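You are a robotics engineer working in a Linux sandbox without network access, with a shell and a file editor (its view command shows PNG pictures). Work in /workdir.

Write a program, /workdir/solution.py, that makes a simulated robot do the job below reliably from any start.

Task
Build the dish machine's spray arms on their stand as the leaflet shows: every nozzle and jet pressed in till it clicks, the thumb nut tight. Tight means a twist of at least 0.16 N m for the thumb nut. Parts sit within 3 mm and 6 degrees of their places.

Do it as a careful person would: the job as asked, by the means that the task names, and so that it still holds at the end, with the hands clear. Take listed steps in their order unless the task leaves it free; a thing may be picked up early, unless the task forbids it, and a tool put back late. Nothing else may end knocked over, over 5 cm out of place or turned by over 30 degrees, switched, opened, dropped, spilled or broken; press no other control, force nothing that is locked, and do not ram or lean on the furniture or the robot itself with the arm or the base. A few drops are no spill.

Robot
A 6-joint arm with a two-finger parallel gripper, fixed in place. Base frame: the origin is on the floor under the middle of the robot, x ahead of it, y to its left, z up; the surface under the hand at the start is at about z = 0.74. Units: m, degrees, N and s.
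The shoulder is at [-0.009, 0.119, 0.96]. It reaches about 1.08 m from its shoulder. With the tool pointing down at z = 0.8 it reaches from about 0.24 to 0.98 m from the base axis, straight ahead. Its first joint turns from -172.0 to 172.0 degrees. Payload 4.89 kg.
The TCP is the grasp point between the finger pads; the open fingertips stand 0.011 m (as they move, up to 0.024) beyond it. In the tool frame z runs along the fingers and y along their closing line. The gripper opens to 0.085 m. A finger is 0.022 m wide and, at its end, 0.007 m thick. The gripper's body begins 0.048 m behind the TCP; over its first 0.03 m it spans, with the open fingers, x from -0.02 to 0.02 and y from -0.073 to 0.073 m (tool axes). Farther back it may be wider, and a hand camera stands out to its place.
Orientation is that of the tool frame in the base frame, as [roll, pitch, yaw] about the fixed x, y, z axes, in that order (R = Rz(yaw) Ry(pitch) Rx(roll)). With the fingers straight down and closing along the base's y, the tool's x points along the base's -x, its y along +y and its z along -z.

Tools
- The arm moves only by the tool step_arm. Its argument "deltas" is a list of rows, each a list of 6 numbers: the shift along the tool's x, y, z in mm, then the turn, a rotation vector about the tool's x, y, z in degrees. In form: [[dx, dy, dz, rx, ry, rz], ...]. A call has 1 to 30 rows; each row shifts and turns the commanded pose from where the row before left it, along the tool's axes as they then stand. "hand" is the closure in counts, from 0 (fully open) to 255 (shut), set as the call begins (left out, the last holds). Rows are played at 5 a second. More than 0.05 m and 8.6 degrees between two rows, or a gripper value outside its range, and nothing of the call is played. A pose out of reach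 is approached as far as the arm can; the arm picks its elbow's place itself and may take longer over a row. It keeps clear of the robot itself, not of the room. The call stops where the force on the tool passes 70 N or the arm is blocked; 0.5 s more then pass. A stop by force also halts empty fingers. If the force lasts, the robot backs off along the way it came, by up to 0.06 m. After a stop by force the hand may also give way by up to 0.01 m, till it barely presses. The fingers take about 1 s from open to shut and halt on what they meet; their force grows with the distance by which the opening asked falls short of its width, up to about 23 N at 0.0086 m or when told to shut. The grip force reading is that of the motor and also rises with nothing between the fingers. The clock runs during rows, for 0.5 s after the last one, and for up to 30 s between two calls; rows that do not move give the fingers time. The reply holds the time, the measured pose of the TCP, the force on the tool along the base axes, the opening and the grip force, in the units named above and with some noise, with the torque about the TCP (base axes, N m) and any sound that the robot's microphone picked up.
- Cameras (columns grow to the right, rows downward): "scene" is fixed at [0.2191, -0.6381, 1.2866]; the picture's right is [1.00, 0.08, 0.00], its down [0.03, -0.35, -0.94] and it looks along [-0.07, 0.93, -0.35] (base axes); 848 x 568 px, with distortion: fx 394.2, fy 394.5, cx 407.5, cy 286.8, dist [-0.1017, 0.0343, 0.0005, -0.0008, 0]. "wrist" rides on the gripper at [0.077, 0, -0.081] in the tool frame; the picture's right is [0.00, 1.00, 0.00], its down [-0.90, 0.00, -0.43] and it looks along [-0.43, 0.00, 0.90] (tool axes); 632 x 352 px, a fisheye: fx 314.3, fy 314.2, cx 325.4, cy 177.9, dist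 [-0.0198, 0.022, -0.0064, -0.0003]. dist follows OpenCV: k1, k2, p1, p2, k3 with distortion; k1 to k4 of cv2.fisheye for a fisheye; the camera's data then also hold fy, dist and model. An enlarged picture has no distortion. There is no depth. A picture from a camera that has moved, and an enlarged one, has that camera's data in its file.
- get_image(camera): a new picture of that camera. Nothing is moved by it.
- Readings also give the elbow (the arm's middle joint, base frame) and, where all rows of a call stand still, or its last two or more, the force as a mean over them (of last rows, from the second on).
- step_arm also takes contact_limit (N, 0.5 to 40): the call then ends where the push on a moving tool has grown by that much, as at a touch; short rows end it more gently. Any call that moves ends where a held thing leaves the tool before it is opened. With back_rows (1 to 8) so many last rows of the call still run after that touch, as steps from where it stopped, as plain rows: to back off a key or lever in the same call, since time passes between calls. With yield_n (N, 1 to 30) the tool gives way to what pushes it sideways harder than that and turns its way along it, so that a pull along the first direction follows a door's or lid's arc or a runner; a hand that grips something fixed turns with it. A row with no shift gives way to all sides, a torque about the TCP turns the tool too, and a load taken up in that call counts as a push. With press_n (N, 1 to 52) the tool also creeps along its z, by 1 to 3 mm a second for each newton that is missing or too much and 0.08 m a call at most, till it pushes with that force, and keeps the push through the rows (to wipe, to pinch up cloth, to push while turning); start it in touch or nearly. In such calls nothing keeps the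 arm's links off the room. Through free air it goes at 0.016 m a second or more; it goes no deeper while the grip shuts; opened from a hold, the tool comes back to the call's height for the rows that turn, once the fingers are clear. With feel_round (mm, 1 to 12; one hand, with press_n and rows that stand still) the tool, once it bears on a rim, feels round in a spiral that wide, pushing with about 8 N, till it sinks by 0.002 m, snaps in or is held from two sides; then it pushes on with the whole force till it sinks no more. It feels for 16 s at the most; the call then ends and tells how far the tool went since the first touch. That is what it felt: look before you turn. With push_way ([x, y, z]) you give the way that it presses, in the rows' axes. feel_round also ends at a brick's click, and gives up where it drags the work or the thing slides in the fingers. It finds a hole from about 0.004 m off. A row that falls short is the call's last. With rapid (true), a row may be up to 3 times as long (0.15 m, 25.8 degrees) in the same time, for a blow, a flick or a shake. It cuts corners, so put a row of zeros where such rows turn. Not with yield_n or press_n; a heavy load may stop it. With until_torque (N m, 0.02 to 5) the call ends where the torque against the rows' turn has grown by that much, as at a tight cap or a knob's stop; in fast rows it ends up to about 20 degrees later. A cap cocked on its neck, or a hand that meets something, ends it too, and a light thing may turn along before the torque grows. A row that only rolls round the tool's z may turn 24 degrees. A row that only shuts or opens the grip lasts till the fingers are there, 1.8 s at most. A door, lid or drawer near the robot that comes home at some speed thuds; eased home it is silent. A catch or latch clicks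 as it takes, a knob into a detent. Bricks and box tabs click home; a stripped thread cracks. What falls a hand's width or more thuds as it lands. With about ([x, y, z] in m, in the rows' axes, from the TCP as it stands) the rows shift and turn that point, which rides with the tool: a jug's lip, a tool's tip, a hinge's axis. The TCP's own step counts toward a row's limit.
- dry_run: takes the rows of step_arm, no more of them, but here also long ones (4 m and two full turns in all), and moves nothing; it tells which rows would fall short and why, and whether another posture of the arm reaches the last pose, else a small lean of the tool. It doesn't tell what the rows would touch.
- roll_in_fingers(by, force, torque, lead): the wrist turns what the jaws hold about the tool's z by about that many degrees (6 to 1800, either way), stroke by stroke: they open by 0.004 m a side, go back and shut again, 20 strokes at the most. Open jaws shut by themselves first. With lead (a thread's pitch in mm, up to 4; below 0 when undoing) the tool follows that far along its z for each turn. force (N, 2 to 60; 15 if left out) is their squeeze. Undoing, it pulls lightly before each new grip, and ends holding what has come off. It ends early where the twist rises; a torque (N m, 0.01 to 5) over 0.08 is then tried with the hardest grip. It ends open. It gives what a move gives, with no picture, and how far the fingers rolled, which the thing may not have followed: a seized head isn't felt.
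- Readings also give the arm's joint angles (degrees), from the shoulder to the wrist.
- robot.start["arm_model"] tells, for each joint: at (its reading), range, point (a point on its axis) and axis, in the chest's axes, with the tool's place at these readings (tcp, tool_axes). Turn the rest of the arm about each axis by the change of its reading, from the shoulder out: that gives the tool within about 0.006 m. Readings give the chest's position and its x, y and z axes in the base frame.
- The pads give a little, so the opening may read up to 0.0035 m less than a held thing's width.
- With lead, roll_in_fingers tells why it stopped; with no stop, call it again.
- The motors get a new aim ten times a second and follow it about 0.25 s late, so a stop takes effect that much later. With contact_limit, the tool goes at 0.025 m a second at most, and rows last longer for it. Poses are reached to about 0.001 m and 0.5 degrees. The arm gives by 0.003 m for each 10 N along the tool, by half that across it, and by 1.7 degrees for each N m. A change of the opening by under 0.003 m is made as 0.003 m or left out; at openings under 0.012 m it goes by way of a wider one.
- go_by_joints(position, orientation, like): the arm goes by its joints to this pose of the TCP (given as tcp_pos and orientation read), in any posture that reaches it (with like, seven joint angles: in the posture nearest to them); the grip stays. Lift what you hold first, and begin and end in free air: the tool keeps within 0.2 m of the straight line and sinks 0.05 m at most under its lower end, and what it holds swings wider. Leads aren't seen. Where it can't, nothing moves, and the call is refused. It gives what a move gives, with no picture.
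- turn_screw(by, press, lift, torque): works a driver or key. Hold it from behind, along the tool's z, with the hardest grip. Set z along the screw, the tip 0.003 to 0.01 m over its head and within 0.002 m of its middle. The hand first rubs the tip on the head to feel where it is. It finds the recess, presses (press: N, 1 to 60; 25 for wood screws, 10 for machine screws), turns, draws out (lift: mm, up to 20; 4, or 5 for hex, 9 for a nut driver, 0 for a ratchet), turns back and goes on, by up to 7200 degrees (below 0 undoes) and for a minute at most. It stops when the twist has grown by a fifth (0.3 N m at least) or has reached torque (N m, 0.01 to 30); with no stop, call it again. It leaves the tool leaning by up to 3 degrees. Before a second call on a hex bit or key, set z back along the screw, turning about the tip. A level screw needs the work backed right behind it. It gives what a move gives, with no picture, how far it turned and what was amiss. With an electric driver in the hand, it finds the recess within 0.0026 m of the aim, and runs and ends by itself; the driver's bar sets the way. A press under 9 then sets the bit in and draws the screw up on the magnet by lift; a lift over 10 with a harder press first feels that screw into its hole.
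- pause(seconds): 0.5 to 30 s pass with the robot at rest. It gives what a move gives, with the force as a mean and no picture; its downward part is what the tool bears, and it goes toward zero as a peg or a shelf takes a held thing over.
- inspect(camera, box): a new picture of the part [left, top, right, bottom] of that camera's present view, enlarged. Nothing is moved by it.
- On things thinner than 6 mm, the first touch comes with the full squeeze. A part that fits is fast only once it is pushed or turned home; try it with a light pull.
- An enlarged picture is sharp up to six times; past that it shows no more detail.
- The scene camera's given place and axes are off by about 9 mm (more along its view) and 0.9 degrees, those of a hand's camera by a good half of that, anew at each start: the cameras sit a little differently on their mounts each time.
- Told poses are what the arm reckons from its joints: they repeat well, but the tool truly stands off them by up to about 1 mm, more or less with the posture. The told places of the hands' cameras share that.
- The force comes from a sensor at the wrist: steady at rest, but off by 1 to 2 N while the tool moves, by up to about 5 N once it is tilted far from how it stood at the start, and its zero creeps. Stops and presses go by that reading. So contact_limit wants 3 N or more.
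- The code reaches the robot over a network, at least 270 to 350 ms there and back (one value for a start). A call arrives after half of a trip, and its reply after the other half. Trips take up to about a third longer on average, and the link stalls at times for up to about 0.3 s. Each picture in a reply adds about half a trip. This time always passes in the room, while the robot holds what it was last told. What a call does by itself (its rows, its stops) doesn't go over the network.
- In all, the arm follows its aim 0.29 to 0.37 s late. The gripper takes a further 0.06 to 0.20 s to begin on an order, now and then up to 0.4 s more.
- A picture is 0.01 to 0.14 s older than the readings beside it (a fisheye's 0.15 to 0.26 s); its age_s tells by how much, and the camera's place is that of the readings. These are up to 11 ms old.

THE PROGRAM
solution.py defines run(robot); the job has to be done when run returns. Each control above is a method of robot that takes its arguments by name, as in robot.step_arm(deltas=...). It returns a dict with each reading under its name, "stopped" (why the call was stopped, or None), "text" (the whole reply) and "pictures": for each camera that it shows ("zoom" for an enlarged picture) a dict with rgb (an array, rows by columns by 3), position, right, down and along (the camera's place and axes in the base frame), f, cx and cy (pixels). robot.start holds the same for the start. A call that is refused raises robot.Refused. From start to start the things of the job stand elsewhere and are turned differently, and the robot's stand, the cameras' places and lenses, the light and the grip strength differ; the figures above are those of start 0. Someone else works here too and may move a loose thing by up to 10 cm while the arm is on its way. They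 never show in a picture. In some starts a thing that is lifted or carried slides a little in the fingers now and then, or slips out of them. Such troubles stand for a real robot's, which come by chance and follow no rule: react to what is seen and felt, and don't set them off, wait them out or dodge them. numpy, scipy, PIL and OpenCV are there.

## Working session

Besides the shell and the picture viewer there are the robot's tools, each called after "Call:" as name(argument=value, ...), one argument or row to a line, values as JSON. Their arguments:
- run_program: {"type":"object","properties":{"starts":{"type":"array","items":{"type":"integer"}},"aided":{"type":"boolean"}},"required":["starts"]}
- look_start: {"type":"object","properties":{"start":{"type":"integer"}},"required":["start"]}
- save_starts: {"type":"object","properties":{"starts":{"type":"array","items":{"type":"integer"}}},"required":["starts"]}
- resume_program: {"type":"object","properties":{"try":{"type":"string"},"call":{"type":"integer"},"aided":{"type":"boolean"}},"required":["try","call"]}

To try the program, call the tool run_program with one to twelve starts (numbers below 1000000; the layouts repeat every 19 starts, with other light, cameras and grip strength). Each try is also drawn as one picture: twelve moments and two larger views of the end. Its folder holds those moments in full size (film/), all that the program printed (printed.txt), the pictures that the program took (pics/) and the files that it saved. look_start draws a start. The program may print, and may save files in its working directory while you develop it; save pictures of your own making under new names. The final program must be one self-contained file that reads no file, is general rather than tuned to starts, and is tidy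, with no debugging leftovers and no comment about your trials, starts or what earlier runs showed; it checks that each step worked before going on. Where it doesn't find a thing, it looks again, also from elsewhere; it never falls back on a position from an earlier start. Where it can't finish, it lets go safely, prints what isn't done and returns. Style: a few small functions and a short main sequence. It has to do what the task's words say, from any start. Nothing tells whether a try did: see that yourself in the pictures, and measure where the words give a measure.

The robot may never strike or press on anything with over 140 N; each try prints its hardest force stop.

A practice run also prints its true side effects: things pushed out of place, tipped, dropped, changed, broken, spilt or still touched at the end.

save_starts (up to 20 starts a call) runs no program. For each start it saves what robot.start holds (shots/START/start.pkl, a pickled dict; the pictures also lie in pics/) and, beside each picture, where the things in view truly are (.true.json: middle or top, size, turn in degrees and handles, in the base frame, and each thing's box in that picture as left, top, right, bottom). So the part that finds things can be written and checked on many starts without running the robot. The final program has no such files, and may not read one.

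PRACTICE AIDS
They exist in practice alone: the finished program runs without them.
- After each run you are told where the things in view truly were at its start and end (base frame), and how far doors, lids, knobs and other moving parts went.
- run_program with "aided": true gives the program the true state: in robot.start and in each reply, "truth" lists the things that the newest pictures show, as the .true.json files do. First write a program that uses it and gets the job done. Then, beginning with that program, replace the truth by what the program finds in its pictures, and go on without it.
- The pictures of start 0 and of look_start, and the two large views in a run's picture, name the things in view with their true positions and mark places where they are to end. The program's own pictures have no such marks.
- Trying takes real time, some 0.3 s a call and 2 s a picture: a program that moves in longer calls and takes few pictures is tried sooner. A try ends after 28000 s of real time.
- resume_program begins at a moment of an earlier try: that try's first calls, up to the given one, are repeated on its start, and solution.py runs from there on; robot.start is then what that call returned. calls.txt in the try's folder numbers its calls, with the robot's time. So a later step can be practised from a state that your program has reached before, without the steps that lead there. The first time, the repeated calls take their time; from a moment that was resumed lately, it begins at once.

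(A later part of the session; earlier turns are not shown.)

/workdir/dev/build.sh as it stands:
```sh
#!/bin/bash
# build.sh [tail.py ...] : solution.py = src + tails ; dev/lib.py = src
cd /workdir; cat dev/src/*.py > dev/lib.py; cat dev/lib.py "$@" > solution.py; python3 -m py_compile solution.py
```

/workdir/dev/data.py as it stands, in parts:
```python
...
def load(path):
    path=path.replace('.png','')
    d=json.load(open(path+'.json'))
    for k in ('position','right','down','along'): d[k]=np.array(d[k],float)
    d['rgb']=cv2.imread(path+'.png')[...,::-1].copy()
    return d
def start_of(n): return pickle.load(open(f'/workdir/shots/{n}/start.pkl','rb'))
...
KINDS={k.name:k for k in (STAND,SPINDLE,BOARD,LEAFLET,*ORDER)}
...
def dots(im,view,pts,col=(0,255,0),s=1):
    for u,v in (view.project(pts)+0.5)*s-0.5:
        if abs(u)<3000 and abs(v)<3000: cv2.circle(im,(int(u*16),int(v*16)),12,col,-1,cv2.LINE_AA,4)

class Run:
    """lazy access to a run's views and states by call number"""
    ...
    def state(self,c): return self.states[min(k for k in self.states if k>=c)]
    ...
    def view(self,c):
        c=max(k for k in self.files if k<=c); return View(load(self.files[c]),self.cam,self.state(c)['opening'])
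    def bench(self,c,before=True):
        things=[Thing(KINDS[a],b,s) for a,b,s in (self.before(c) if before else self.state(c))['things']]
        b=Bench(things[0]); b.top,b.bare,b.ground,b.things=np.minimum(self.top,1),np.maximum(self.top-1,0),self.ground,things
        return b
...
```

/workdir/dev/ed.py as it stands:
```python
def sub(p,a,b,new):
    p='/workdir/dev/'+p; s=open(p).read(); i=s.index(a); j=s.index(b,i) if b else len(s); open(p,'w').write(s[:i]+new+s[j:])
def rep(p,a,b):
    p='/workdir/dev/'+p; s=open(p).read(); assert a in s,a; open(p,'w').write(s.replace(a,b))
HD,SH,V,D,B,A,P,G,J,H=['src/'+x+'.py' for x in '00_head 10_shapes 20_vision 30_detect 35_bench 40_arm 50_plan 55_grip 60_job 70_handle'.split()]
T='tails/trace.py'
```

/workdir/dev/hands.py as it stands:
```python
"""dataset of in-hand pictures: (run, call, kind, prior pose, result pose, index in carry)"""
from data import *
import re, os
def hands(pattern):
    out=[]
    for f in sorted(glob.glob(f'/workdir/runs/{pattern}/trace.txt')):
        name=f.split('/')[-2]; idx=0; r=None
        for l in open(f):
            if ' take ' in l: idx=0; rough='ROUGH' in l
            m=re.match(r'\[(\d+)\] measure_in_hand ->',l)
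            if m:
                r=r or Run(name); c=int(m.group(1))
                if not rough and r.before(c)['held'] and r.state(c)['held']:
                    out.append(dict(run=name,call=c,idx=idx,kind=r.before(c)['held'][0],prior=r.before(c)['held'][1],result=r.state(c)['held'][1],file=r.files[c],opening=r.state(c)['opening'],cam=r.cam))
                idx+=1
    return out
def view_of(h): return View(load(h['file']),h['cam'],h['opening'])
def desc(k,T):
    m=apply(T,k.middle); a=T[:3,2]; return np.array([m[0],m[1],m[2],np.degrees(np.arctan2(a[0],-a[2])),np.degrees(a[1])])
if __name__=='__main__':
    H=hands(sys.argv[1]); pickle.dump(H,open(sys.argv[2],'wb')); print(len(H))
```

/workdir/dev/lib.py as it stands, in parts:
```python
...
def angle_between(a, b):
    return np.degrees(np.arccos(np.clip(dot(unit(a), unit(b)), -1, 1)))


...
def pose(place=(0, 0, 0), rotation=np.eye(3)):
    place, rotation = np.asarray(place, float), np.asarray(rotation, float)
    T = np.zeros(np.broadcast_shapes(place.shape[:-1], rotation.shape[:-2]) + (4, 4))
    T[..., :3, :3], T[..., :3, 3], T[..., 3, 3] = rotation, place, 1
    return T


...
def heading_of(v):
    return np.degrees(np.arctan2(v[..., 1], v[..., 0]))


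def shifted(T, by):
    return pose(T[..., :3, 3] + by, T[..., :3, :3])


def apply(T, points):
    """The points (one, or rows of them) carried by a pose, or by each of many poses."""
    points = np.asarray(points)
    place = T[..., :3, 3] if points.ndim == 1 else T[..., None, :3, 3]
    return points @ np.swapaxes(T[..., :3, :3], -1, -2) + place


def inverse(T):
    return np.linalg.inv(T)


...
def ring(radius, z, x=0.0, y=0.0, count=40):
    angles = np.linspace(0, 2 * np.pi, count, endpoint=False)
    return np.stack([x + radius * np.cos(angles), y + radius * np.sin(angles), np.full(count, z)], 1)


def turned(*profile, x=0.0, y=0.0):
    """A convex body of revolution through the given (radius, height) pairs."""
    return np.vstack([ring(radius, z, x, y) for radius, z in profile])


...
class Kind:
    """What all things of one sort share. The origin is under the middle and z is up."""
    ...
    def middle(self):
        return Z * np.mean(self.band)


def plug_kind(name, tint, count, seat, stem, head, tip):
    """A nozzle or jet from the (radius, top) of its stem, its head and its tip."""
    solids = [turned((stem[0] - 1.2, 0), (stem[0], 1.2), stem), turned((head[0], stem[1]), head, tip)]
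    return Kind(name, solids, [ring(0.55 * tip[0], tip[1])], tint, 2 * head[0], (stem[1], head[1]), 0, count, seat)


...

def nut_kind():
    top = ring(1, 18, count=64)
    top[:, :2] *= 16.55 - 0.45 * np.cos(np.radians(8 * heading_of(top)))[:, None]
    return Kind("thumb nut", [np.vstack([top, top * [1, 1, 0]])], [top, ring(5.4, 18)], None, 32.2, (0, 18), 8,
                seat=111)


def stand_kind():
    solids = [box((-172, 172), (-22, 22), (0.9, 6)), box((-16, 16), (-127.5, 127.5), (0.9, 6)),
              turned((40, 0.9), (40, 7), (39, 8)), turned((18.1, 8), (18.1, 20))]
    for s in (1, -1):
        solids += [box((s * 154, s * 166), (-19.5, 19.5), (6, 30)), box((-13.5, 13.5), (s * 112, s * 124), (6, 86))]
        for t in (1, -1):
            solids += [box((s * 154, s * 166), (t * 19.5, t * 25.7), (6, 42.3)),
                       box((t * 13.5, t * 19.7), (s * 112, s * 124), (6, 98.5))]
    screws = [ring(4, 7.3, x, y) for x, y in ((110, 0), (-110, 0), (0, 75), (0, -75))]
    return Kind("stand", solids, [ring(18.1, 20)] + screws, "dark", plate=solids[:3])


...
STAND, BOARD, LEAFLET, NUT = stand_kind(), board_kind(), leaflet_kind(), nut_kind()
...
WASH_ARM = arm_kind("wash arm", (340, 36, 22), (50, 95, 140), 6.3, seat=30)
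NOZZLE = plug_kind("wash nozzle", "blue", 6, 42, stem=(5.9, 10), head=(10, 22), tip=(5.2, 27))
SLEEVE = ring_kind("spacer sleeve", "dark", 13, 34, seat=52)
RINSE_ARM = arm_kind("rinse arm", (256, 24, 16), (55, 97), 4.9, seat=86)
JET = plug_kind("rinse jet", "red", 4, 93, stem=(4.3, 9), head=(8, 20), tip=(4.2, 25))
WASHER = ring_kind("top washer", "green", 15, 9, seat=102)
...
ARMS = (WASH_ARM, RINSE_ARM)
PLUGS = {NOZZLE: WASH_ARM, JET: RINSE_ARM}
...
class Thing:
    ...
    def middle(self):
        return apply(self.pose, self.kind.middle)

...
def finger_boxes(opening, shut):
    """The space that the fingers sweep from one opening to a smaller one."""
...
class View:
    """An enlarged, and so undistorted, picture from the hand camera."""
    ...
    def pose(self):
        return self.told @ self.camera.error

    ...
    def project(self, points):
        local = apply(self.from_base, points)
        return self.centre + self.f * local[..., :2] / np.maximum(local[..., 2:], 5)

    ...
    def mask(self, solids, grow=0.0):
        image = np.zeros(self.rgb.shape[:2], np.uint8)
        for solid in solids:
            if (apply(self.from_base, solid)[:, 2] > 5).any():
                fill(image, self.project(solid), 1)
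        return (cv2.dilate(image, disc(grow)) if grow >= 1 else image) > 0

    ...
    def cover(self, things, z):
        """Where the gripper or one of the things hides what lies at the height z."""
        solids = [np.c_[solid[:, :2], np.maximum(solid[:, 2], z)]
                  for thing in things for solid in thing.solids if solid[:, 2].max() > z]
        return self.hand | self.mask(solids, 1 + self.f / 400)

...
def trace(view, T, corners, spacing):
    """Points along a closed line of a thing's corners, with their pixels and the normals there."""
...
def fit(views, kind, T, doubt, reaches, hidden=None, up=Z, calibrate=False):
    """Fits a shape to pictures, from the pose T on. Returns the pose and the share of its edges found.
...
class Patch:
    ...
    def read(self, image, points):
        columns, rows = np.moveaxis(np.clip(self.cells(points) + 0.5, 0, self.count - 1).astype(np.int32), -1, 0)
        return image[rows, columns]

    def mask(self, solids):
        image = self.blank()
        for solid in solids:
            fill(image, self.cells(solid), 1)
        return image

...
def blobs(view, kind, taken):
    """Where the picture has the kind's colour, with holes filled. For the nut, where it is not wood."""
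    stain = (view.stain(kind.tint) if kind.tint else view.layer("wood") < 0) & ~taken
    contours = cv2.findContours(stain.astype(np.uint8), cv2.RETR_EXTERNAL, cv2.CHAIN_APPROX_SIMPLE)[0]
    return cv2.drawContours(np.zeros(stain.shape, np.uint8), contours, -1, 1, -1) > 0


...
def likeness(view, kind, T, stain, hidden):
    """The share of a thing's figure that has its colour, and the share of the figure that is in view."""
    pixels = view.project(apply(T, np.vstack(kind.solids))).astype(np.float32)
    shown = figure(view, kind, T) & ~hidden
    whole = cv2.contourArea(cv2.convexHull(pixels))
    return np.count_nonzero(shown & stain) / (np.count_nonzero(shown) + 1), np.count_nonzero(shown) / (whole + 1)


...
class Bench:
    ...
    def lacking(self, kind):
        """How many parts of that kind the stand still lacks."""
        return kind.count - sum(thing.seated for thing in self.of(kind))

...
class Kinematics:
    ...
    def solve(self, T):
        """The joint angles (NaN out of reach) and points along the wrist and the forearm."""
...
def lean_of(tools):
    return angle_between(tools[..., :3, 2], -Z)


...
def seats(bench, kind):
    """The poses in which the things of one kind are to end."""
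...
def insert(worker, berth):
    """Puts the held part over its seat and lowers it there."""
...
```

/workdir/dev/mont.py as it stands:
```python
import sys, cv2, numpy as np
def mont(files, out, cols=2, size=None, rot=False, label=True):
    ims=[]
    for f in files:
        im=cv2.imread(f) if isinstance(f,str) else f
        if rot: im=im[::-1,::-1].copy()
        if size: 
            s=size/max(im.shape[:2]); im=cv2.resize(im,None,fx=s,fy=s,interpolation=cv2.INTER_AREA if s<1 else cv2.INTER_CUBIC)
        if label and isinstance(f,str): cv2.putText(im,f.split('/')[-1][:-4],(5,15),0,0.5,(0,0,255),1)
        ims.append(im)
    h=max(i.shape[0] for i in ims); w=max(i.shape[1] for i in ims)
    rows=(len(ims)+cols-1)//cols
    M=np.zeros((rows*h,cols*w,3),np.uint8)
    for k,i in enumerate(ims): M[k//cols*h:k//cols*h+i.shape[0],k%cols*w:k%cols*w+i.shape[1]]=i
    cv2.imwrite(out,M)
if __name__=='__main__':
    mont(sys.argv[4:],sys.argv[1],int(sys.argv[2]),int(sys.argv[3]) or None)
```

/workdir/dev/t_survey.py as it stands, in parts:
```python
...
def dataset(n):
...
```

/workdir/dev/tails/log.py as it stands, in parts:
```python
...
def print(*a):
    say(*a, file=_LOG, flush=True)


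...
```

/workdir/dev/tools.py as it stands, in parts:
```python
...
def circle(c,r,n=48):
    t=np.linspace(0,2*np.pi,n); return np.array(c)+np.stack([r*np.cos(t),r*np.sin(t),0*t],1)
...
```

```bash
cd /workdir/dev && python3 - <<'E'
from ed import *
rep(SH,'''def plug_kind(name, tint, count, seat, stem, head, tip):
    """A nozzle or jet from the (radius, top) of its stem, its head and its tip."""
    solids = [turned((stem[0] - 1.2, 0), (stem[0], 1.2), stem), turned((head[0], stem[1]), head, tip)]
    return Kind(name, solids, [ring(0.55 * tip[0], tip[1])], tint, 2 * head[0], (stem[1], head[1]), 0, count, seat)
''','''def plug_kind(name, tint, count, seat, stem, head):
    """A nozzle or jet from the (radius, top) of its stem and of its head, on which a cone sits."""
    radius, top = head[0], head[1] + 5
    solids = [turned((stem[0] - 1.2, 0), (stem[0], 1.2), stem), turned((radius, stem[1]), head, (0.55 * radius, top))]
    marks = [ring(0.3 * radius, top), ring(0.55 * radius, top)]
    return Kind(name, solids, marks, tint, 2 * radius, (stem[1], head[1]), 0, count, seat)
''')
rep(SH,", head=(10, 22), tip=(5.2, 27))",", head=(10, 22))")
rep(SH,", head=(8, 20), tip=(4.2, 25))",", head=(8, 20))")
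rep(SH,"(55, 97), 4.9","(54, 96), 4.9")
E
./build.sh; cat > /tmp/b.py <<'E'
from hands import *
H=pickle.load(open('/tmp/hands.pkl','rb'))
by={(h['run'],h['call']):i for i,h in enumerate(H)}
def measure(h,ck,prior,d):
    v=view_of(h); k=ck
    hidden=v.mask([apply(v.tool,s) for s in finger_boxes(k.width-1,k.width-1)])
    T,q=fit([v],k,v.tool@prior,d,(3,2,1.2,0.8),[hidden],v.tool[:3,1])
    return inverse(v.tool)@T
cases=[]
for f in sorted(glob.glob('/workdir/runs/02[56]_*/trace.txt')):
    name=f.split('/')[-2]; r=Run(name); L=open(f).read().split('\n')
    for n,l in enumerate(L):
        m=re.match(r'\[(\d+)\] hole_shift -> \[(.*)\]',l)
        if m: hc=int(m.group(1)); shift=np.array(m.group(2).split(),float); sinks=[]
        m=re.match(r'\[(\d+)\] sink',l)
        if m and 'sinks' in dir(): sinks.append(int(m.group(1)))
        if 'work_in -> True' in l and 'sinks' in dir() and (name,hc) in by and H[by[name,hc]]['idx']==1 and sinks and 'push' in L[n+2] and sinks[0]-hc<9:
            i=by[name,hc]; k=KINDS[H[i]['kind']]; tools=[r.state(c)['aim'] for c in sinks]; b=r.bench(hc)
            p=apply(tools[-1]@H[i]['result'],np.zeros(3)); seat=min(seats(b,k),key=lambda s:np.linalg.norm(s[:3,3]-p))
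            cases.append((k,i,tools,seat[:3,3],shift))
np.set_printoptions(precision=2)
for kind in PLUGS:
  for name,tint,d in (('old',0,0),('pre',0,0),('log loose','log',(2,1,1,4)),('log tight','log',(.4,1,1,.8)),('log vtight','log',(.2,1,1,.4)),('tint tight',kind.tint,(.4,1,1,.8))):
    R=[];S=[]
    for k,i,tools,seat,shift in cases:
        if k is not kind: continue
        if name=='old': T=H[i]['result']
        elif name=='pre': T=H[i-1]['prior']
        else:
            ck=replace(k,tint=tint); T=measure(H[i],ck,measure(H[i-1],ck,H[i-1]['prior'],d),d)
        y=tools[-1][:3,1]; x=np.cross(y,Z); x*=np.sign(x@tools[-1][:3,2])
        o=apply(tools[-1]@T,np.zeros(3))-seat
        R.append([(o-shift)@x,(o-shift)@y,o@x,o@y,o[2],(o-shift)[0],(o-shift)[1]]); S+=[(apply(t@T,np.zeros(3))-seat)[2] for t in tools[:-1][:2]]
    print(kind.name,name,len(R),'mean',np.mean(R,0),'std',np.std(R,0),'in max %.1f'%np.max(R,0)[4],'surface %.2f %.2f min %.1f'%(np.mean(S),np.std(S),np.min(S)))
E
time python3 -c "import sys; sys.path.insert(0,'.'); exec(open('/tmp/b.py').read())"
```

```text
wash nozzle old 70 mean [-0.6  -0.07 -0.78  0.01  5.48  0.01 -0.12] std [0.7  0.38 0.77 0.58 1.33 0.77 0.63] in max 7.5 surface 10.70 0.65 min 8.5
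wash nozzle pre 70 mean [-0.89 -0.06 -1.06  0.02  4.25  0.11 -0.05] std [0.95 0.46 0.92 0.68 1.02 1.08 0.84] in max 6.0 surface 9.24 0.58 min 7.6
wash nozzle log loose 70 mean [-0.46  0.08 -0.64  0.16  4.85 -0.11 -0.16] std [1.12 0.45 1.01 0.65 1.23 1.06 0.73] in max 6.9 surface 9.94 0.50 min 8.1
wash nozzle log tight 70 mean [-0.55  0.04 -0.72  0.12  4.88 -0.04 -0.08] std [0.8  0.45 0.84 0.65 0.98 0.86 0.64] in max 6.5 surface 9.87 0.36 min 9.1
wash nozzle log vtight 70 mean [-0.56  0.04 -0.74  0.12  4.6  -0.02 -0.08] std [0.83 0.45 0.86 0.65 1.02 0.87 0.67] in max 6.6 surface 9.59 0.52 min 8.1
wash nozzle tint tight 70 mean [-0.57  0.04 -0.75  0.12  5.   -0.03 -0.08] std [0.8  0.45 0.82 0.65 0.95 0.86 0.65] in max 6.5 surface 9.97 0.37 min 9.2
rinse jet old 30 mean [-0.61 -0.1  -0.52 -0.27  3.49  0.18 -0.33] std [0.62 1.05 0.57 0.44 1.14 1.01 0.81] in max 5.8 surface 9.42 0.69 min 8.2
rinse jet pre 30 mean [-0.48 -0.04 -0.39 -0.21  2.54  0.01 -0.25] std [0.73 1.27 0.7  0.63 1.02 1.24 0.84] in max 4.5 surface 8.09 0.48 min 6.8
rinse jet log loose 30 mean [-0.18  0.08 -0.09 -0.09  2.76  0.06 -0.08] std [0.62 1.1  0.56 0.45 1.59 0.95 0.82] in max 6.3 surface 8.68 0.96 min 7.1
rinse jet log tight 30 mean [-0.24  0.09 -0.16 -0.08  2.77 -0.05 -0.05] std [0.61 1.11 0.56 0.46 1.04 0.99 0.81] in max 5.0 surface 8.44 0.51 min 7.3
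rinse jet log vtight 30 mean [-0.27  0.1  -0.18 -0.07  2.64 -0.05 -0.05] std [0.64 1.12 0.6  0.48 0.94 1.04 0.78] in max 4.7 surface 8.24 0.49 min 7.0
rinse jet tint tight 30 mean [-0.39  0.06 -0.31 -0.11  3.04  0.03 -0.15] std [0.57 1.12 0.54 0.45 1.03 1.01 0.81] in max 5.3 surface 8.72 0.43 min 7.6
real	0m33.783s
user	0m33.439s
sys	0m0.508s
```

```bash
cd /workdir && for f in runs/02[56]_*/trace.txt; do awk '/examine -> thumb nut/{n=0;buf=""} /examine -> thumb nut/,/height_over_seat -> thumb nut/{buf=buf"\n"$0; if(/work_in/)n=1; if(/height_over_seat/&&n)print FILENAME buf}' $f | grep -v "measure_again\|examine" | cut -c1-130; done | head -70
cd dev; cat > /tmp/a.py <<'E'
from hands import *
H=pickle.load(open('/tmp/hands.pkl','rb'))
ims=[]
J=[i for i,h in enumerate(H) if h['kind']=='thumb nut' and h['idx']==0]
for i in J[:6]:
    for g in (H[i+1],):
        v=view_of(g); im=v.rgb[...,::-1].copy(); T=v.tool@H[i]['prior']
        s=1.3; im=cv2.resize(im,None,fx=s,fy=s,interpolation=cv2.INTER_CUBIC)
        for m in NUT.marks: dots(im,v,apply(T,m),(0,0,255),s)
        c=(v.project(apply(T,NUT.middle))*s).astype(int); im=im[c[1]-230:c[1]+210,c[0]-220:c[0]+220].copy()
        cv2.putText(im,f"{g['run'][-2:]} {g['call']}",(5,25),0,0.8,(0,0,255),2); ims.append(im)
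mont(ims,'/workdir/v/a.png',3,None)
E
python3 -c "import sys; sys.path.insert(0,'.'); exec(open('/tmp/a.py').read())"
```

```text
runs/025_start0/trace.txt
[597] take lean 1T cost 0.0 room 10 cover 15.5
[604] measure_in_hand -> mid [-1.3  0.2 17.1] slant -0.9 skew -0.1 q0.89 w34.0
[606] measure_in_hand -> mid [-1.4  0.3 17.2] slant -0.7 skew -0.5 q0.83 w34.0
[610] sink -> left 8.1 at [580.1 368. ] track [ 1.8 -0.1]
[610] work_in -> True lean 1U off [ 1.8 -0.1  8.1] enough 15.0 F [4.6 1.1 0.1]
[614] height_over_seat -> thumb nut 9.1
runs/026_start39/trace.txt
[628] take lean 1U cost 0.0 room 10 cover 15.5
[635] measure_in_hand -> mid [-0.7 -0.2 15.3] slant -1.2 skew 0.3 q0.88 w32.9
[637] measure_in_hand -> mid [-0.5 -0.2 15.1] slant 0.2 skew 0.1 q0.90 w32.9
[640] sink -> left 10.2 at [579.9 296.7] track [ 0.6 -0.2]
[640] work_in -> True lean 0T off [ 0.6 -0.2 10.2] enough 15.0 F [ 1.6  0.7 -0.6]
[644] height_over_seat -> thumb nut 9.6
runs/026_start40/trace.txt
[764] take lean 0T cost 0.0 room 10 cover 13.0
[771] measure_in_hand -> mid [-0.8  0.1 19.6] slant 0.3 skew -1.1 q0.89 w32.8
[773] measure_in_hand -> mid [-1.7  0.1 20.8] slant 0.2 skew -1.5 q0.87 w32.8
[777] sink -> left 12.3 at [508.2 225. ] track [ 0.  -0.1]
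[777] work_in -> True lean 2T off [ 0.  -0.1 12.3] enough 15.0 F [ 0.2  0.5 -0.9]
[781] height_over_seat -> thumb nut 8.6
runs/026_start41/trace.txt
[609] take lean 1U cost 0.0 room 10 cover 15.5
[616] measure_in_hand -> mid [-0.9 -0.5 16.5] slant -1.9 skew 0.5 q0.90 w34.1
[618] measure_in_hand -> mid [-0.4 -0.5 15.9] slant -0.5 skew -0.3 q0.90 w34.1
[621] sink -> left 9.5 at [438.5 298. ] track [0.9 0.1]
[621] work_in -> True lean 1U off [0.9 0.1 9.5] enough 15.0 F [ 0.4 -0.4 -1.9]
[625] height_over_seat -> thumb nut 9.7
runs/026_start42/trace.txt
[2099] take lean 0U cost 0.0 room 10 cover 15.5
[2106] measure_in_hand -> mid [-2.7  0.1 17.3] slant -0.9 skew -0.2 q0.92 w34.0
[2108] measure_in_hand -> mid [-4.1  0.1 18.7] slant 0.0 skew -0.5 q0.92 w34.0
[2112] sink -> left 11.1 at [472.3 264.7] track [0.6 0.1]
[2112] work_in -> True lean 1T off [ 0.6  0.1 11.1] enough 15.0 F [ 0.1 -2.1 -1.7]
[2116] height_over_seat -> thumb nut None
runs/026_start43/trace.txt
[611] take lean 1T cost 0.0 room 10 cover 15.5
[618] measure_in_hand -> mid [-0.1 -0.2 15.9] slant -1.4 skew 1.2 q0.90 w32.8
[620] measure_in_hand -> mid [-0.4 -0.3 16.3] slant -1.7 skew 1.1 q0.79 w32.8
[623] sink -> left 8.3 at [616.2 262.6] track [0.8 0.1]
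[623] work_in -> True lean 2U off [0.8 0.1 8.3] enough 15.0 F [0.2 0.1 0.6]
[627] height_over_seat -> thumb nut 9.2
runs/026_start45/trace.txt
[550] take lean 1T cost 0.0 room 10 cover 15.5
[557] measure_in_hand -> mid [-1.  -0.2 16.4] slant -0.6 skew 0.0 q0.78 w32.8
[559] measure_in_hand -> mid [-2.4 -0.1 17.9] slant -1.8 skew 0.6 q0.95 w32.8
[563] sink -> left 12.8 at [544.8 193.4] track [-0.9 -0.4]
[563] work_in -> True lean 2U off [-0.9 -0.4 12.8] enough 15.0 F [-0.7  0.  -0.4]
[567] height_over_seat -> thumb nut 8.3
```

View /workdir/v/a.png

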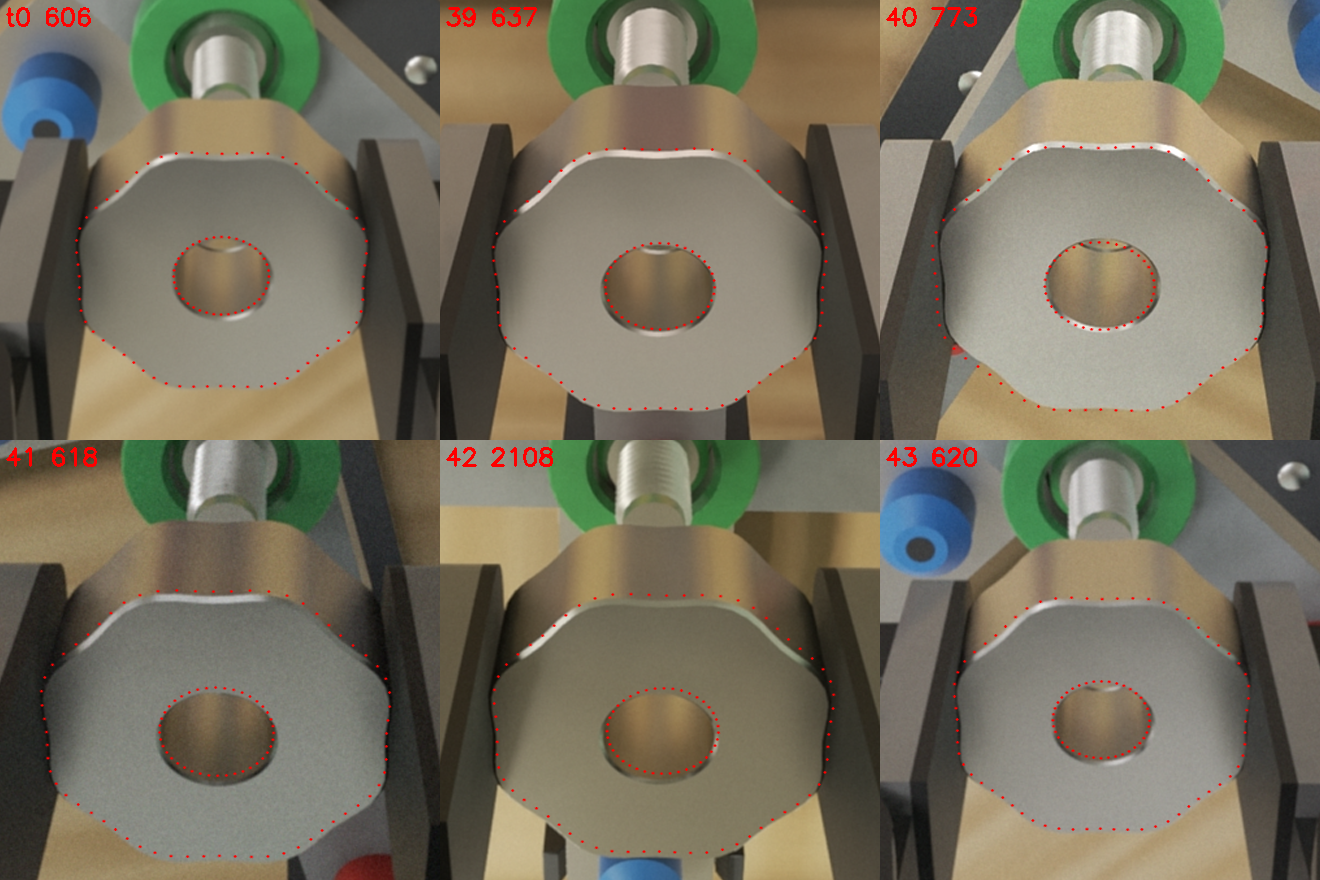

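```bash
cd /workdir/dev
python3 - <<'E'
from ed import *
sub(SH,"def nut_kind","def stand_kind",'''def nut_kind():
    side = ring(1, 18, count=64)
    side[:, :2] *= 16.55 - 0.45 * np.cos(np.radians(8 * heading_of(side)))[:, None]
    marks = [side * [0.98, 0.98, 1], ring(5.55, 18)]
    return Kind("thumb nut", [np.vstack([side, side * [1, 1, 0]])], marks, None, 32.2, (0, 18), 8, seat=111)


''')
E
./build.sh; cat > seatsets.py <<'E'
from data import *
import re
def seat_cases(pattern):
    out=[]
    for f in sorted(glob.glob(f'/workdir/runs/{pattern}/trace.txt')):
        name=f.split('/')[-2]; r=Run(name); L=open(f).read().split('\n')
        for n,l in enumerate(L):
            m=re.match(r'\[(\d+)\] height_over_seat -> (\w+ \w+) (\S+)',l)
            if m:
                c=int(m.group(1)); k=KINDS[m.group(2)]; b=r.bench(c); seat=seats(b,k)[k.count-b.lacking(k)]
                out.append(dict(run=name,call=c,kind=k.name,seat=seat,old=m.group(3),after='work_in -> True' in L[n-1],things=[(t.kind.name,t.pose,t.seated) for t in b.things],file=r.files[c],opening=85,cam=r.cam))
    return out
def things_of(h): return [Thing(KINDS[a],b,s) for a,b,s in h['things']]
def view_of(h): return View(load(h['file']),h['cam'],h['opening'])
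if __name__=='__main__':
    H=seat_cases(sys.argv[1]); pickle.dump(H,open(sys.argv[2],'wb')); print(len(H))
E
python3 seatsets.py '02[56]_*' /tmp/seats.pkl; cat > /tmp/a.py <<'E'
from seatsets import *
H=pickle.load(open('/tmp/seats.pkl','rb'))
from collections import defaultdict
R=defaultdict(list)
for h in H:
    kind,seat=KINDS[h['kind']],h['seat']; view=view_of(h); middle=apply(seat,kind.middle)
    hidden,results=view.cover(things_of(h),middle[2]+3),[]
    shape=replace(kind,tint='log') if kind.tint else kind
    for height in (0,4,8,13):
        T,quality=fit([view],shape,shifted(seat,height*Z),(0.7,3,4 if kind in PLUGS else 1,0.5 if kind in ARMS else 25),(3,2,1.2),[hidden])
        col=likeness(view,kind,T,blobs(view,kind,hidden),hidden)[0] if kind.tint else 1
        results.append((quality*(np.linalg.norm((T-seat)[:2,3])<3),col,(T-seat)[2,3],angle_between(T[:3,2],Z)))
    q,col,z,tilt=max(results)
    R[kind.name].append((h['run'][-2:],h['call'],h['old'],h['after'],q,col,z,tilt))
for k,v in R.items():
    good=np.array([x[4:] for x in v if x[2]!='None']); print(k,len(good),'q min %.2f col min %.2f'%(good[:,0].min(),good[:,1].min()),'z',np.percentile(good[:,2],[0,10,50,90,100]),'tilt max %.1f'%good[:,3].max())
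    print('   None:',' | '.join('%s %d %s q%.2f c%.2f z%.1f'%(x[0],x[1],'A'*x[3],*x[4:7]) for x in v if x[2]=='None'))
E
time python3 -c "import sys; sys.path.insert(0,'.'); exec(open('/tmp/a.py').read())"
```

```text
260
thrust bearing 13 q min 0.81 col min 0.79 z [-0.2  0.2  0.6  1.   1.1] tilt max 1.5
   None: 43 130  q0.16 c0.00 z-2.0 | 43 137  q0.18 c0.00 z-1.8
wash arm 13 q min 0.69 col min 1.00 z [0.5 0.5 1.  1.1 1.2] tilt max 1.7
   None: 
wash nozzle 72 q min 0.15 col min 0.80 z [ 2.5  4.7  5.7  7.  11.6] tilt max 6.9
   None: t0 134  q0.11 c0.00 z10.3 | 11 160  q0.20 c0.00 z10.5 | 11 223  q0.11 c0.00 z0.3 | 11 248  q0.09 c0.00 z8.3 | 11 282  q0.15 c0.00 z14.2 | 11 329  q0.11 c0.08 z15.2 | t5 295  q0.10 c0.00 z11.2 | t5 318  q0.15 c0.00 z11.7 | t5 325  q0.13 c0.00 z10.7 | t5 332  q0.12 c0.00 z10.4 | t5 355  q0.12 c0.00 z8.1 | t5 362  q0.14 c0.00 z11.8 | t5 369  q0.12 c0.00 z10.2 | t5 392  q0.15 c0.00 z7.3 | t5 399  q0.12 c0.00 z12.1 | 40 149  q0.22 c0.00 z8.9 | 40 188  q0.13 c0.00 z11.4 | 41 244  q0.16 c0.00 z9.1 | 42 170 A q0.32 c0.82 z-1.0 | 42 173  q0.31 c0.82 z-1.1 | 42 453  q0.20 c0.54 z12.0 | 42 594  q0.25 c0.87 z-1.8 | 42 1265  q0.13 c0.65 z-0.7 | 42 1398 A q0.21 c0.65 z-1.4 | 42 1401  q0.27 c0.65 z-1.5 | 42 1543 A q0.15 c0.00 z10.4 | 42 1546  q0.15 c0.00 z10.4 | 42 1786 A q0.19 c0.00 z11.3 | 42 1789  q0.07 c0.00 z9.7 | 46 238  q0.08 c0.00 z8.4 | 46 245  q0.17 c0.00 z11.2 | 46 388  q0.18 c0.00 z11.7 | 47 234  q0.07 c0.00 z7.3 | 47 254 A q0.16 c0.46 z-0.6 | 47 257  q0.17 c0.47 z-0.7 | 47 724  q0.16 c0.00 z10.5 | 47 2161  q0.21 c0.00 z10.3 | 47 2476  q0.16 c0.00 z8.6 | 47 2691  q0.20 c0.00 z8.7 | 47 2804  q0.10 c0.04 z15.9 | 47 5325  q0.15 c0.00 z10.8 | 47 6962  q0.16 c0.00 z11.1 | 47 7205  q0.19 c0.00 z6.1 | 47 7828  q0.15 c0.00 z11.1 | 48 175  q0.16 c0.00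 z11.2 | 48 185  q0.29 c0.00 z10.8 | 48 292  q0.16 c0.00 z11.2
spacer sleeve 10 q min 0.88 col min 0.95 z [-0.3 -0.3  0.4  1.3  1.6] tilt max 0.9
   None: 40 533  q0.06 c0.18 z6.3
rinse arm 29 q min 0.61 col min 1.00 z [0.4 1.2 2.9 3.1 3.4] tilt max 1.5
   None: 
rinse jet 31 q min 0.78 col min 0.92 z [-0.5  0.2  1.1  2.4  3. ] tilt max 1.7
   None: t0 472  q0.18 c0.00 z5.7 | 11 495  q0.19 c0.00 z6.9 | 11 569  q0.27 c0.00 z7.7 | 11 592  q0.15 c0.00 z5.4 | 11 599  q0.15 c0.00 z5.8 | 11 606  q0.17 c0.00 z7.5 | 11 629  q0.17 c0.00 z6.2 | 11 636  q0.17 c0.00 z6.6 | 11 643  q0.23 c0.00 z5.7 | 11 666  q0.24 c0.00 z5.6 | 11 673  q0.23 c0.00 z7.3 | 40 623  q0.09 c0.00 z8.3 | 41 451  q0.35 c0.00 z6.8 | 41 516  q0.12 c0.00 z5.2
top washer 7 q min 0.81 col min 0.93 z [0.1 0.2 0.7 0.9 1.3] tilt max 1.7
   None: 
thumb nut 11 q min 0.73 col min 1.00 z [ 1.   1.2 10.1 10.8 11.3] tilt max 1.8
   None: 42 2116 A q0.18 c1.00 z-2.2 | 42 2119  q0.24 c1.00 z-2.6 | 42 2184  q0.19 c1.00 z5.3 | 42 2194  q0.13 c1.00 z-1.6 | 42 2230  q0.21 c1.00 z-2.6 | 42 2237  q0.24 c1.00 z-2.7 | 42 2244  q0.14 c1.00 z-2.5 | 42 2253  q0.14 c1.00 z-2.5 | 42 2291  q0.15 c1.00 z-2.8 | 42 2300  q0.15 c1.00 z-2.2
real	0m21.746s
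user	0m21.523s
sys	0m0.420s
```

```bash
cd /workdir/dev && cat > /tmp/a.py <<'E'
from seatsets import *
H=pickle.load(open('/tmp/seats.pkl','rb'))
ims=[]
def pic(h,z):
    v=view_of(h); k=KINDS[h['kind']]; im=v.rgb[...,::-1].copy()
    for m in k.marks: dots(im,v,apply(shifted(h['seat'],z*Z),m),(0,0,255))
    cv2.putText(im,f"{h['run'][-2:]} {h['call']} {h['old']}",(5,30),0,1,(0,0,255),2); return im
for h in H:
    if h['kind']=='wash nozzle' and ((h['old']!='None' and float(h['old'])>9) or (h['run'][-2:],h['call']) in (('42',170),)): ims.append(pic(h,5))
print(len(ims))
n=0
for run in ('44','46'):
    h=[h for h in H if h['kind']=='rinse arm' and h['run'][-2:]==run][0]; ims.append(pic(h,0))
mont(ims,'/workdir/v/a.png',4,440)
E
python3 -c "import sys; sys.path.insert(0,'.'); exec(open('/tmp/a.py').read())"; grep -h -A3 "rinse arm" ../runs/026_start44/printed.txt | head
```

```text
6
done 9 troubles 14 | Stopped, as the rinse arm could not be fitted. Not done: rinse arm, rinse jet, top washer, thumb nut.
```

View /workdir/v/a.png

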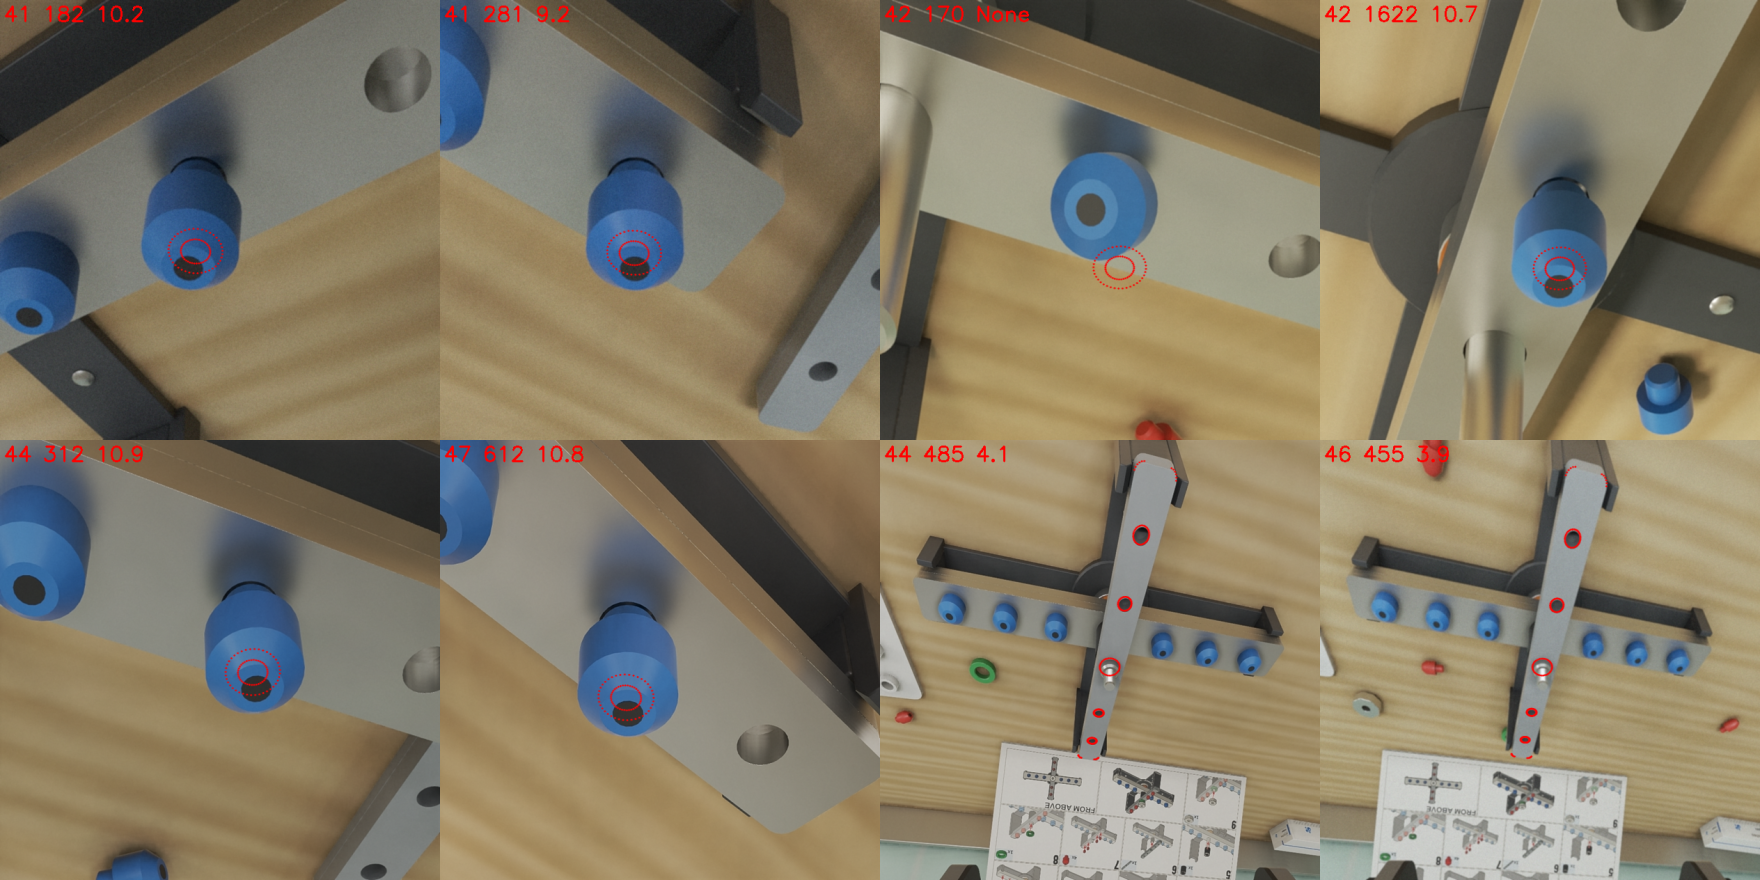

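```bash
cd /workdir/dev && cat > /tmp/a.py <<'E'
from seatsets import *
H=pickle.load(open('/tmp/seats.pkl','rb'))
ims=[]; done=set()
for h in H:
    if h['kind']=='rinse arm' and h['run'] not in done:
        done.add(h['run']); v=view_of(h); k=RINSE_ARM
        hidden=v.cover(things_of(h),h['seat'][2,3]+11)
        T,q=fit([v],k,h['seat'],(1,0.01,0.01,0.5),(3,2,1.2),[hidden]); T2,q2=fit([v],k,h['seat'],(3,3,.01,0.5),(3,2,1.2),[hidden])
        loc=apply(inverse(h['seat']),v.pose[:3,3])
        print(h['run'],h['old'],'eye',loc,'flat',(inverse(h['seat'])@T)[:3,3],'%.2f'%q,'free',(inverse(h['seat'])@T2)[:3,3],'%.2f'%q2)
        if h['run'][-2:] in('44','46','39'):
            for x in (128,96,0,-96,-128):
                s=4; c=v.project(apply(T,[x*np.sign(loc[0]),0,16]))
                M=np.array([[s,0,170-s*c[0]],[0,s,170-s*c[1]]]); im=cv2.warpAffine(v.rgb[...,::-1].copy(),M,(340,340),flags=cv2.INTER_CUBIC)
                for m in k.marks:
                    for p in trace(v,T,m,2.5)[1]: cv2.circle(im,tuple(((p-c)*s+170).round().astype(int).tolist()),1,(0,0,255),-1)
                ims.append(im)
mont(ims,'/workdir/v/a.png',5,None)
E
python3 -c "import sys; sys.path.insert(0,'.'); exec(open('/tmp/a.py').read())"
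```

```text
025_start0 1.7 eye [202.3  64.4 280.6] flat [0.2 0.1 0. ] 0.60 free [1.8 0.7 2.7] 0.65
025_start11 0.6 eye [184.4 -77.8 264.8] flat [0.5 0.1 0. ] 0.94 free [ 0.8 -0.1  0.9] 0.94
026_start39 2.0 eye [194.6  40.4 270.3] flat [0.2 0.9 0. ] 0.78 free [1.3 1.5 3.4] 0.77
026_start40 3.3 eye [179.   27.1 282.1] flat [-0.2  0.4  0. ] 0.82 free [0.8 0.6 1.8] 0.81
026_start41 1.3 eye [ 132.4 -119.6  276.2] flat [ 0.3 -0.3  0. ] 0.81 free [ 0.7 -1.1  1.6] 0.85
026_start42 1.0 eye [ -52.6 -192.6  263.5] flat [-0.8  0.5  0. ] 0.72 free [-1.   0.5  0.1] 0.71
026_start43 1.1 eye [ -80.5 -196.5  273.3] flat [-0.6 -0.1  0. ] 0.63 free [-0.3 -1.7  2. ] 0.68
026_start44 4.1 eye [185.7  39.1 267.3] flat [-0.7  0.3  0. ] 0.77 free [-0.1  0.7  2.8] 0.77
026_start45 0.8 eye [  15.9 -201.   273.2] flat [-0.4  1.3  0. ] 0.88 free [-0.4  0.9  0.6] 0.89
026_start46 3.9 eye [188.9  39.7 270.2] flat [-0.4  0.7  0. ] 0.75 free [0.3 1.2 2.9] 0.74
```

View /workdir/v/a.png

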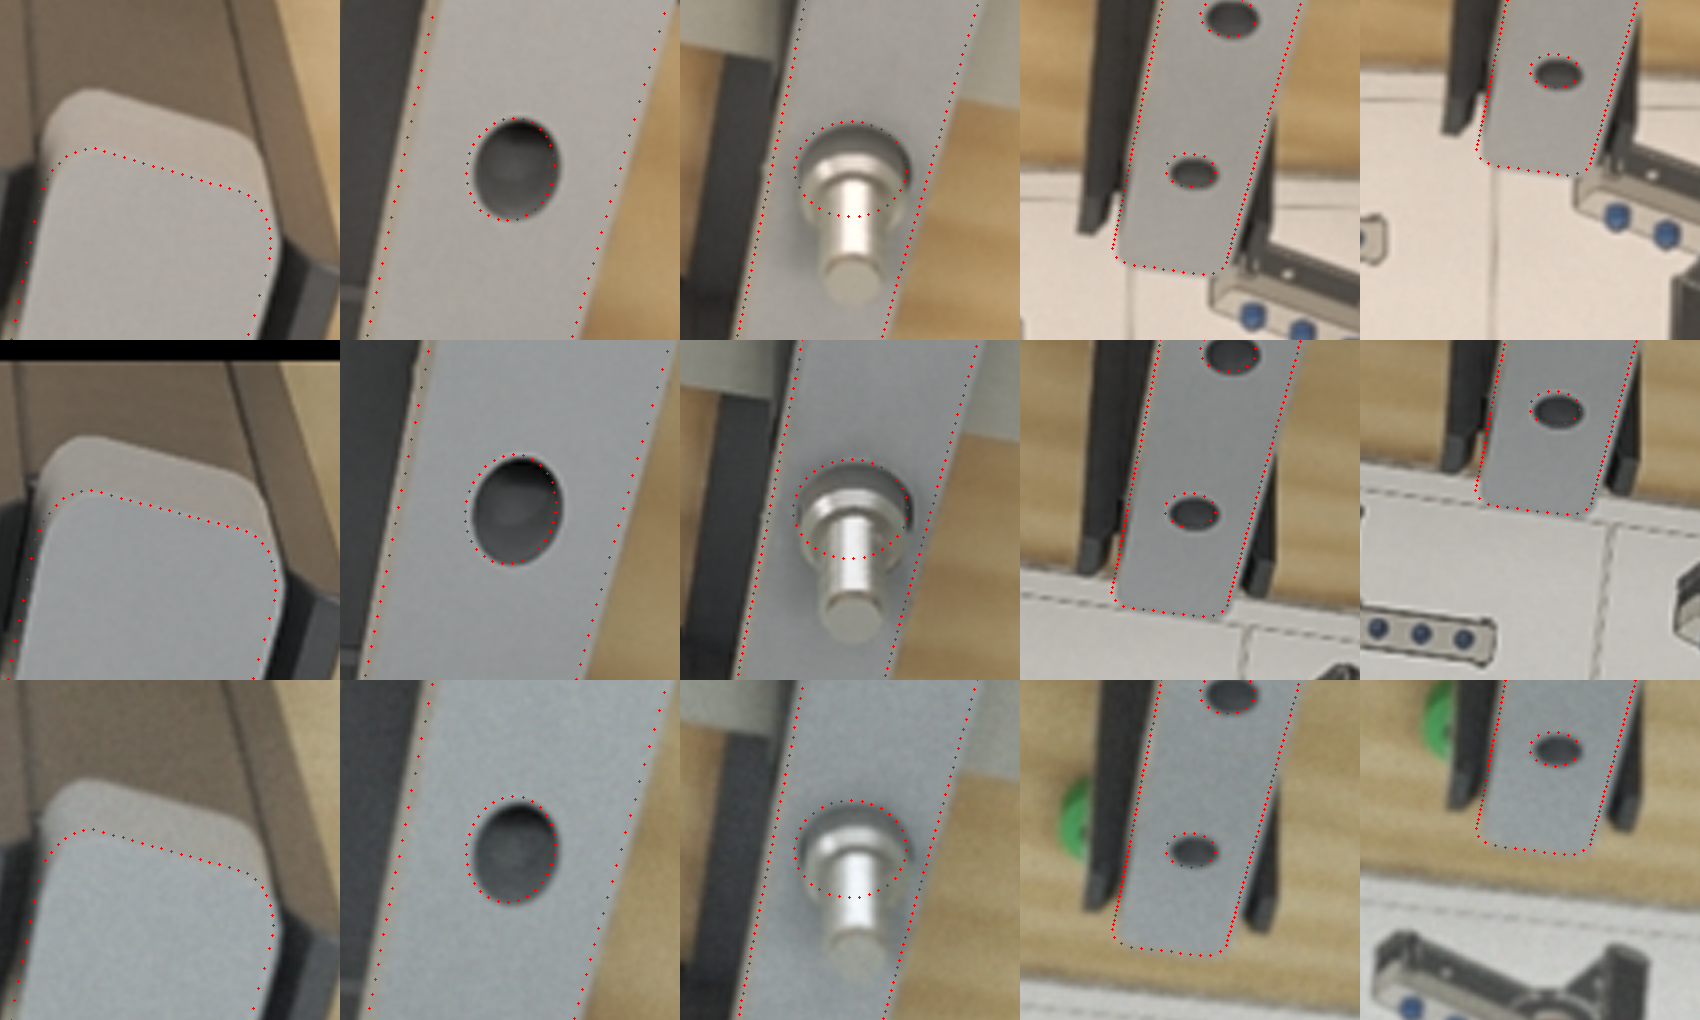

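```bash
cd /workdir/dev && cat > /tmp/a.py <<'E'
from data import *
r=Run('026_start48')
for c in range(287,303):
    if c in r.states:
        T=r.states[c]['aim']; print(c,T[:3,3],'lean %.0f'%lean_of(T),r.kin.solve(T)[0])
print(r.start['arm_model']['range'], r.start['chest position'])
for n in range(19):
    s=start_of(n); print(n,np.round(s['tcp_pos'],2),np.round(s['arm_model']['point'][0],3),np.round(s['chest position'],3),s['joint angles'][0], np.round(s['pictures']['scene']['position'],2))
E
python3 -c "import sys; sys.path.insert(0,'.'); exec(open('/tmp/a.py').read())"; sed -n 286,303p ../runs/026_start48/calls.txt | tr '\n' ';'
```

```text
287 [ 611.9 -335.5  874.3] lean 0 [-43.2  28.8  94.7 123.6  90.1 -73.2]
289 [  49.5 -741.1  854.6] lean 20 [-105.2   48.6   61.    93.4   78.2 -144.3]
290 [  48.6 -740.4  883.5] lean 20 [-105.3   47.2   59.2   90.1   78.1 -144.4]
292 [ 474.4 -482.3  932.9] lean 35 [ -69.1   36.4   71.7   78.4   70.6 -149.6]
294 [  75.1 -723.   986.8] lean 5 [-100.6   34.3   67.    97.5   86.6 -138.4]
296 [ 124.5 -612.9  878.9] lean 25 [-87.   28.2  99.  127.9 114.9 -91.3]
297 [  11.  -621.3  862.9] lean 14 [-111.3   29.3   94.5  115.2   79.1 -116.4]
298 [  11.  -621.3  862.9] lean 14 [-111.3   29.3   94.5  115.2   79.1 -116.4]
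299 [  11.  -621.3  862.9] lean 14 [-111.3   29.3   94.5  115.2   79.1 -116.4]
300 [  11.2 -621.1  866.2] lean 14 [-111.3   29.    94.4  114.8   79.1 -116.4]
301 [  11.2 -621.1  866.2] lean 14 [-111.3   29.    94.4  114.8   79.1 -116.4]
302 [  11.2 -621.1  866.2] lean 14 [-111.3   29.    94.4  114.8   79.1 -116.4]
[[-170.0, 170.0], [-95.0, 112.0], [0.0, 0.0], [2.0, 164.0], [-66.0, 273.0], [-170.0, 170.0], [-175.0, 175.0]] [0.0002, 0.0002, 0.9601]
0 [0.4 0.4 1.1] [0.1 0.  0. ] [-0.  0.  1.] 30.2 [ 0.2 -0.6  1.3]
1 [0.5 0.3 1.1] [0.1 0.  0. ] [-0.  0.  1.] 24.1 [ 0.4 -0.6  1.3]
2 [0.5 0.4 1.1] [0.1 0.  0. ] [ 0. -0.  1.] 27.1 [-0.7  0.5  1.6]
3 [0.5 0.2 1.1] [0.1 0.  0. ] [ 0. -0.  1.] 4.3 [ 0.2 -0.5  1.3]
4 [0.4 0.3 1.1] [0.1 0.  0. ] [0. 0. 1.] 23.6 [0.1 0.6 1.3]
5 [0.5 0.2 1.1] [0.1 0.  0. ] [ 0. -0.  1.] 3.3 [ 0.4 -0.6  1.3]
6 [0.5 0.1 1.1] [0.1 0.  0. ] [-0.  0.  1.] -0.3 [ 0.1 -0.5  1.4]
7 [0.6 0.  1.1] [0.1 0.  0. ] [-0.  0.  1.] -11.2 [ 0.2 -0.5  1.3]
8 [ 0.6 -0.   1.1] [0.1 0.  0. ] [-0.  0.  1.] -17.4 [0.4 0.5 1.4]
9 [ 0.6 -0.1  1.1] [0.1 0.  0. ] [-0. -0.  1.] -23.3 [ 0.2 -0.5  1.4]
10 [ 0.6 -0.1  1.1] [0.1 0.  0. ] [0. 0. 1.] -28.9 [1.3 1.1 1.9]
11 [0.4 0.2 1.1] [0.1 0.  0. ] [-0.  0.  1.] 6.5 [0.4 0.6 1.4]
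12 [0.6 0.2 1.1] [0.1 0.  0. ] [0. 0. 1.] 7.0 [ 0.4 -0.6  1.4]
13 [ 0.4 -0.2  1.1] [0.1 0.  0. ] [-0. -0.  1.] -53.4 [0.4 0.6 1.3]
14 [0.4 0.2 1.1] [0.1 0.  0. ] [-0.  0.  1.] 14.0 [ 0.2 -0.6  1.4]
15 [ 0.4 -0.2  1.1] [0.1 0.  0. ] [0. 0. 1.] -47.6 [ 0.2 -0.6  1.3]
16 [0.3 0.5 1.1] [0.1 0.  0. ] [0. 0. 1.] 51.7 [0.4 0.7 1.4]
17 [0.6 0.1 1.1] [0.1 0.  0. ] [-0. -0.  1.] -7.9 [ 0.2 -0.6  1.4]
18 [0.5 0.2 1.1] [0.1 0.  0. ] [ 0. -0.  1.] 7.0 [ 0.1 -0.7  1.4]
286 704.7 s step_arm;287 706.5 s step_arm;288 718.2 s step_arm;289 718.5 s inspect;290 721.0 s step_arm;291 726.0 s step_arm;292 726.3 s inspect;293 731.4 s step_arm;294 731.7 s inspect;295 735.8 s step_arm;296 736.1 s inspect;297 744.4 s step_arm;298 746.2 s step_arm;299 748.0 s step_arm;300 749.2 s step_arm;301 750.6 s step_arm;302 751.8 s step_arm;303 753.2 s step_arm;
```

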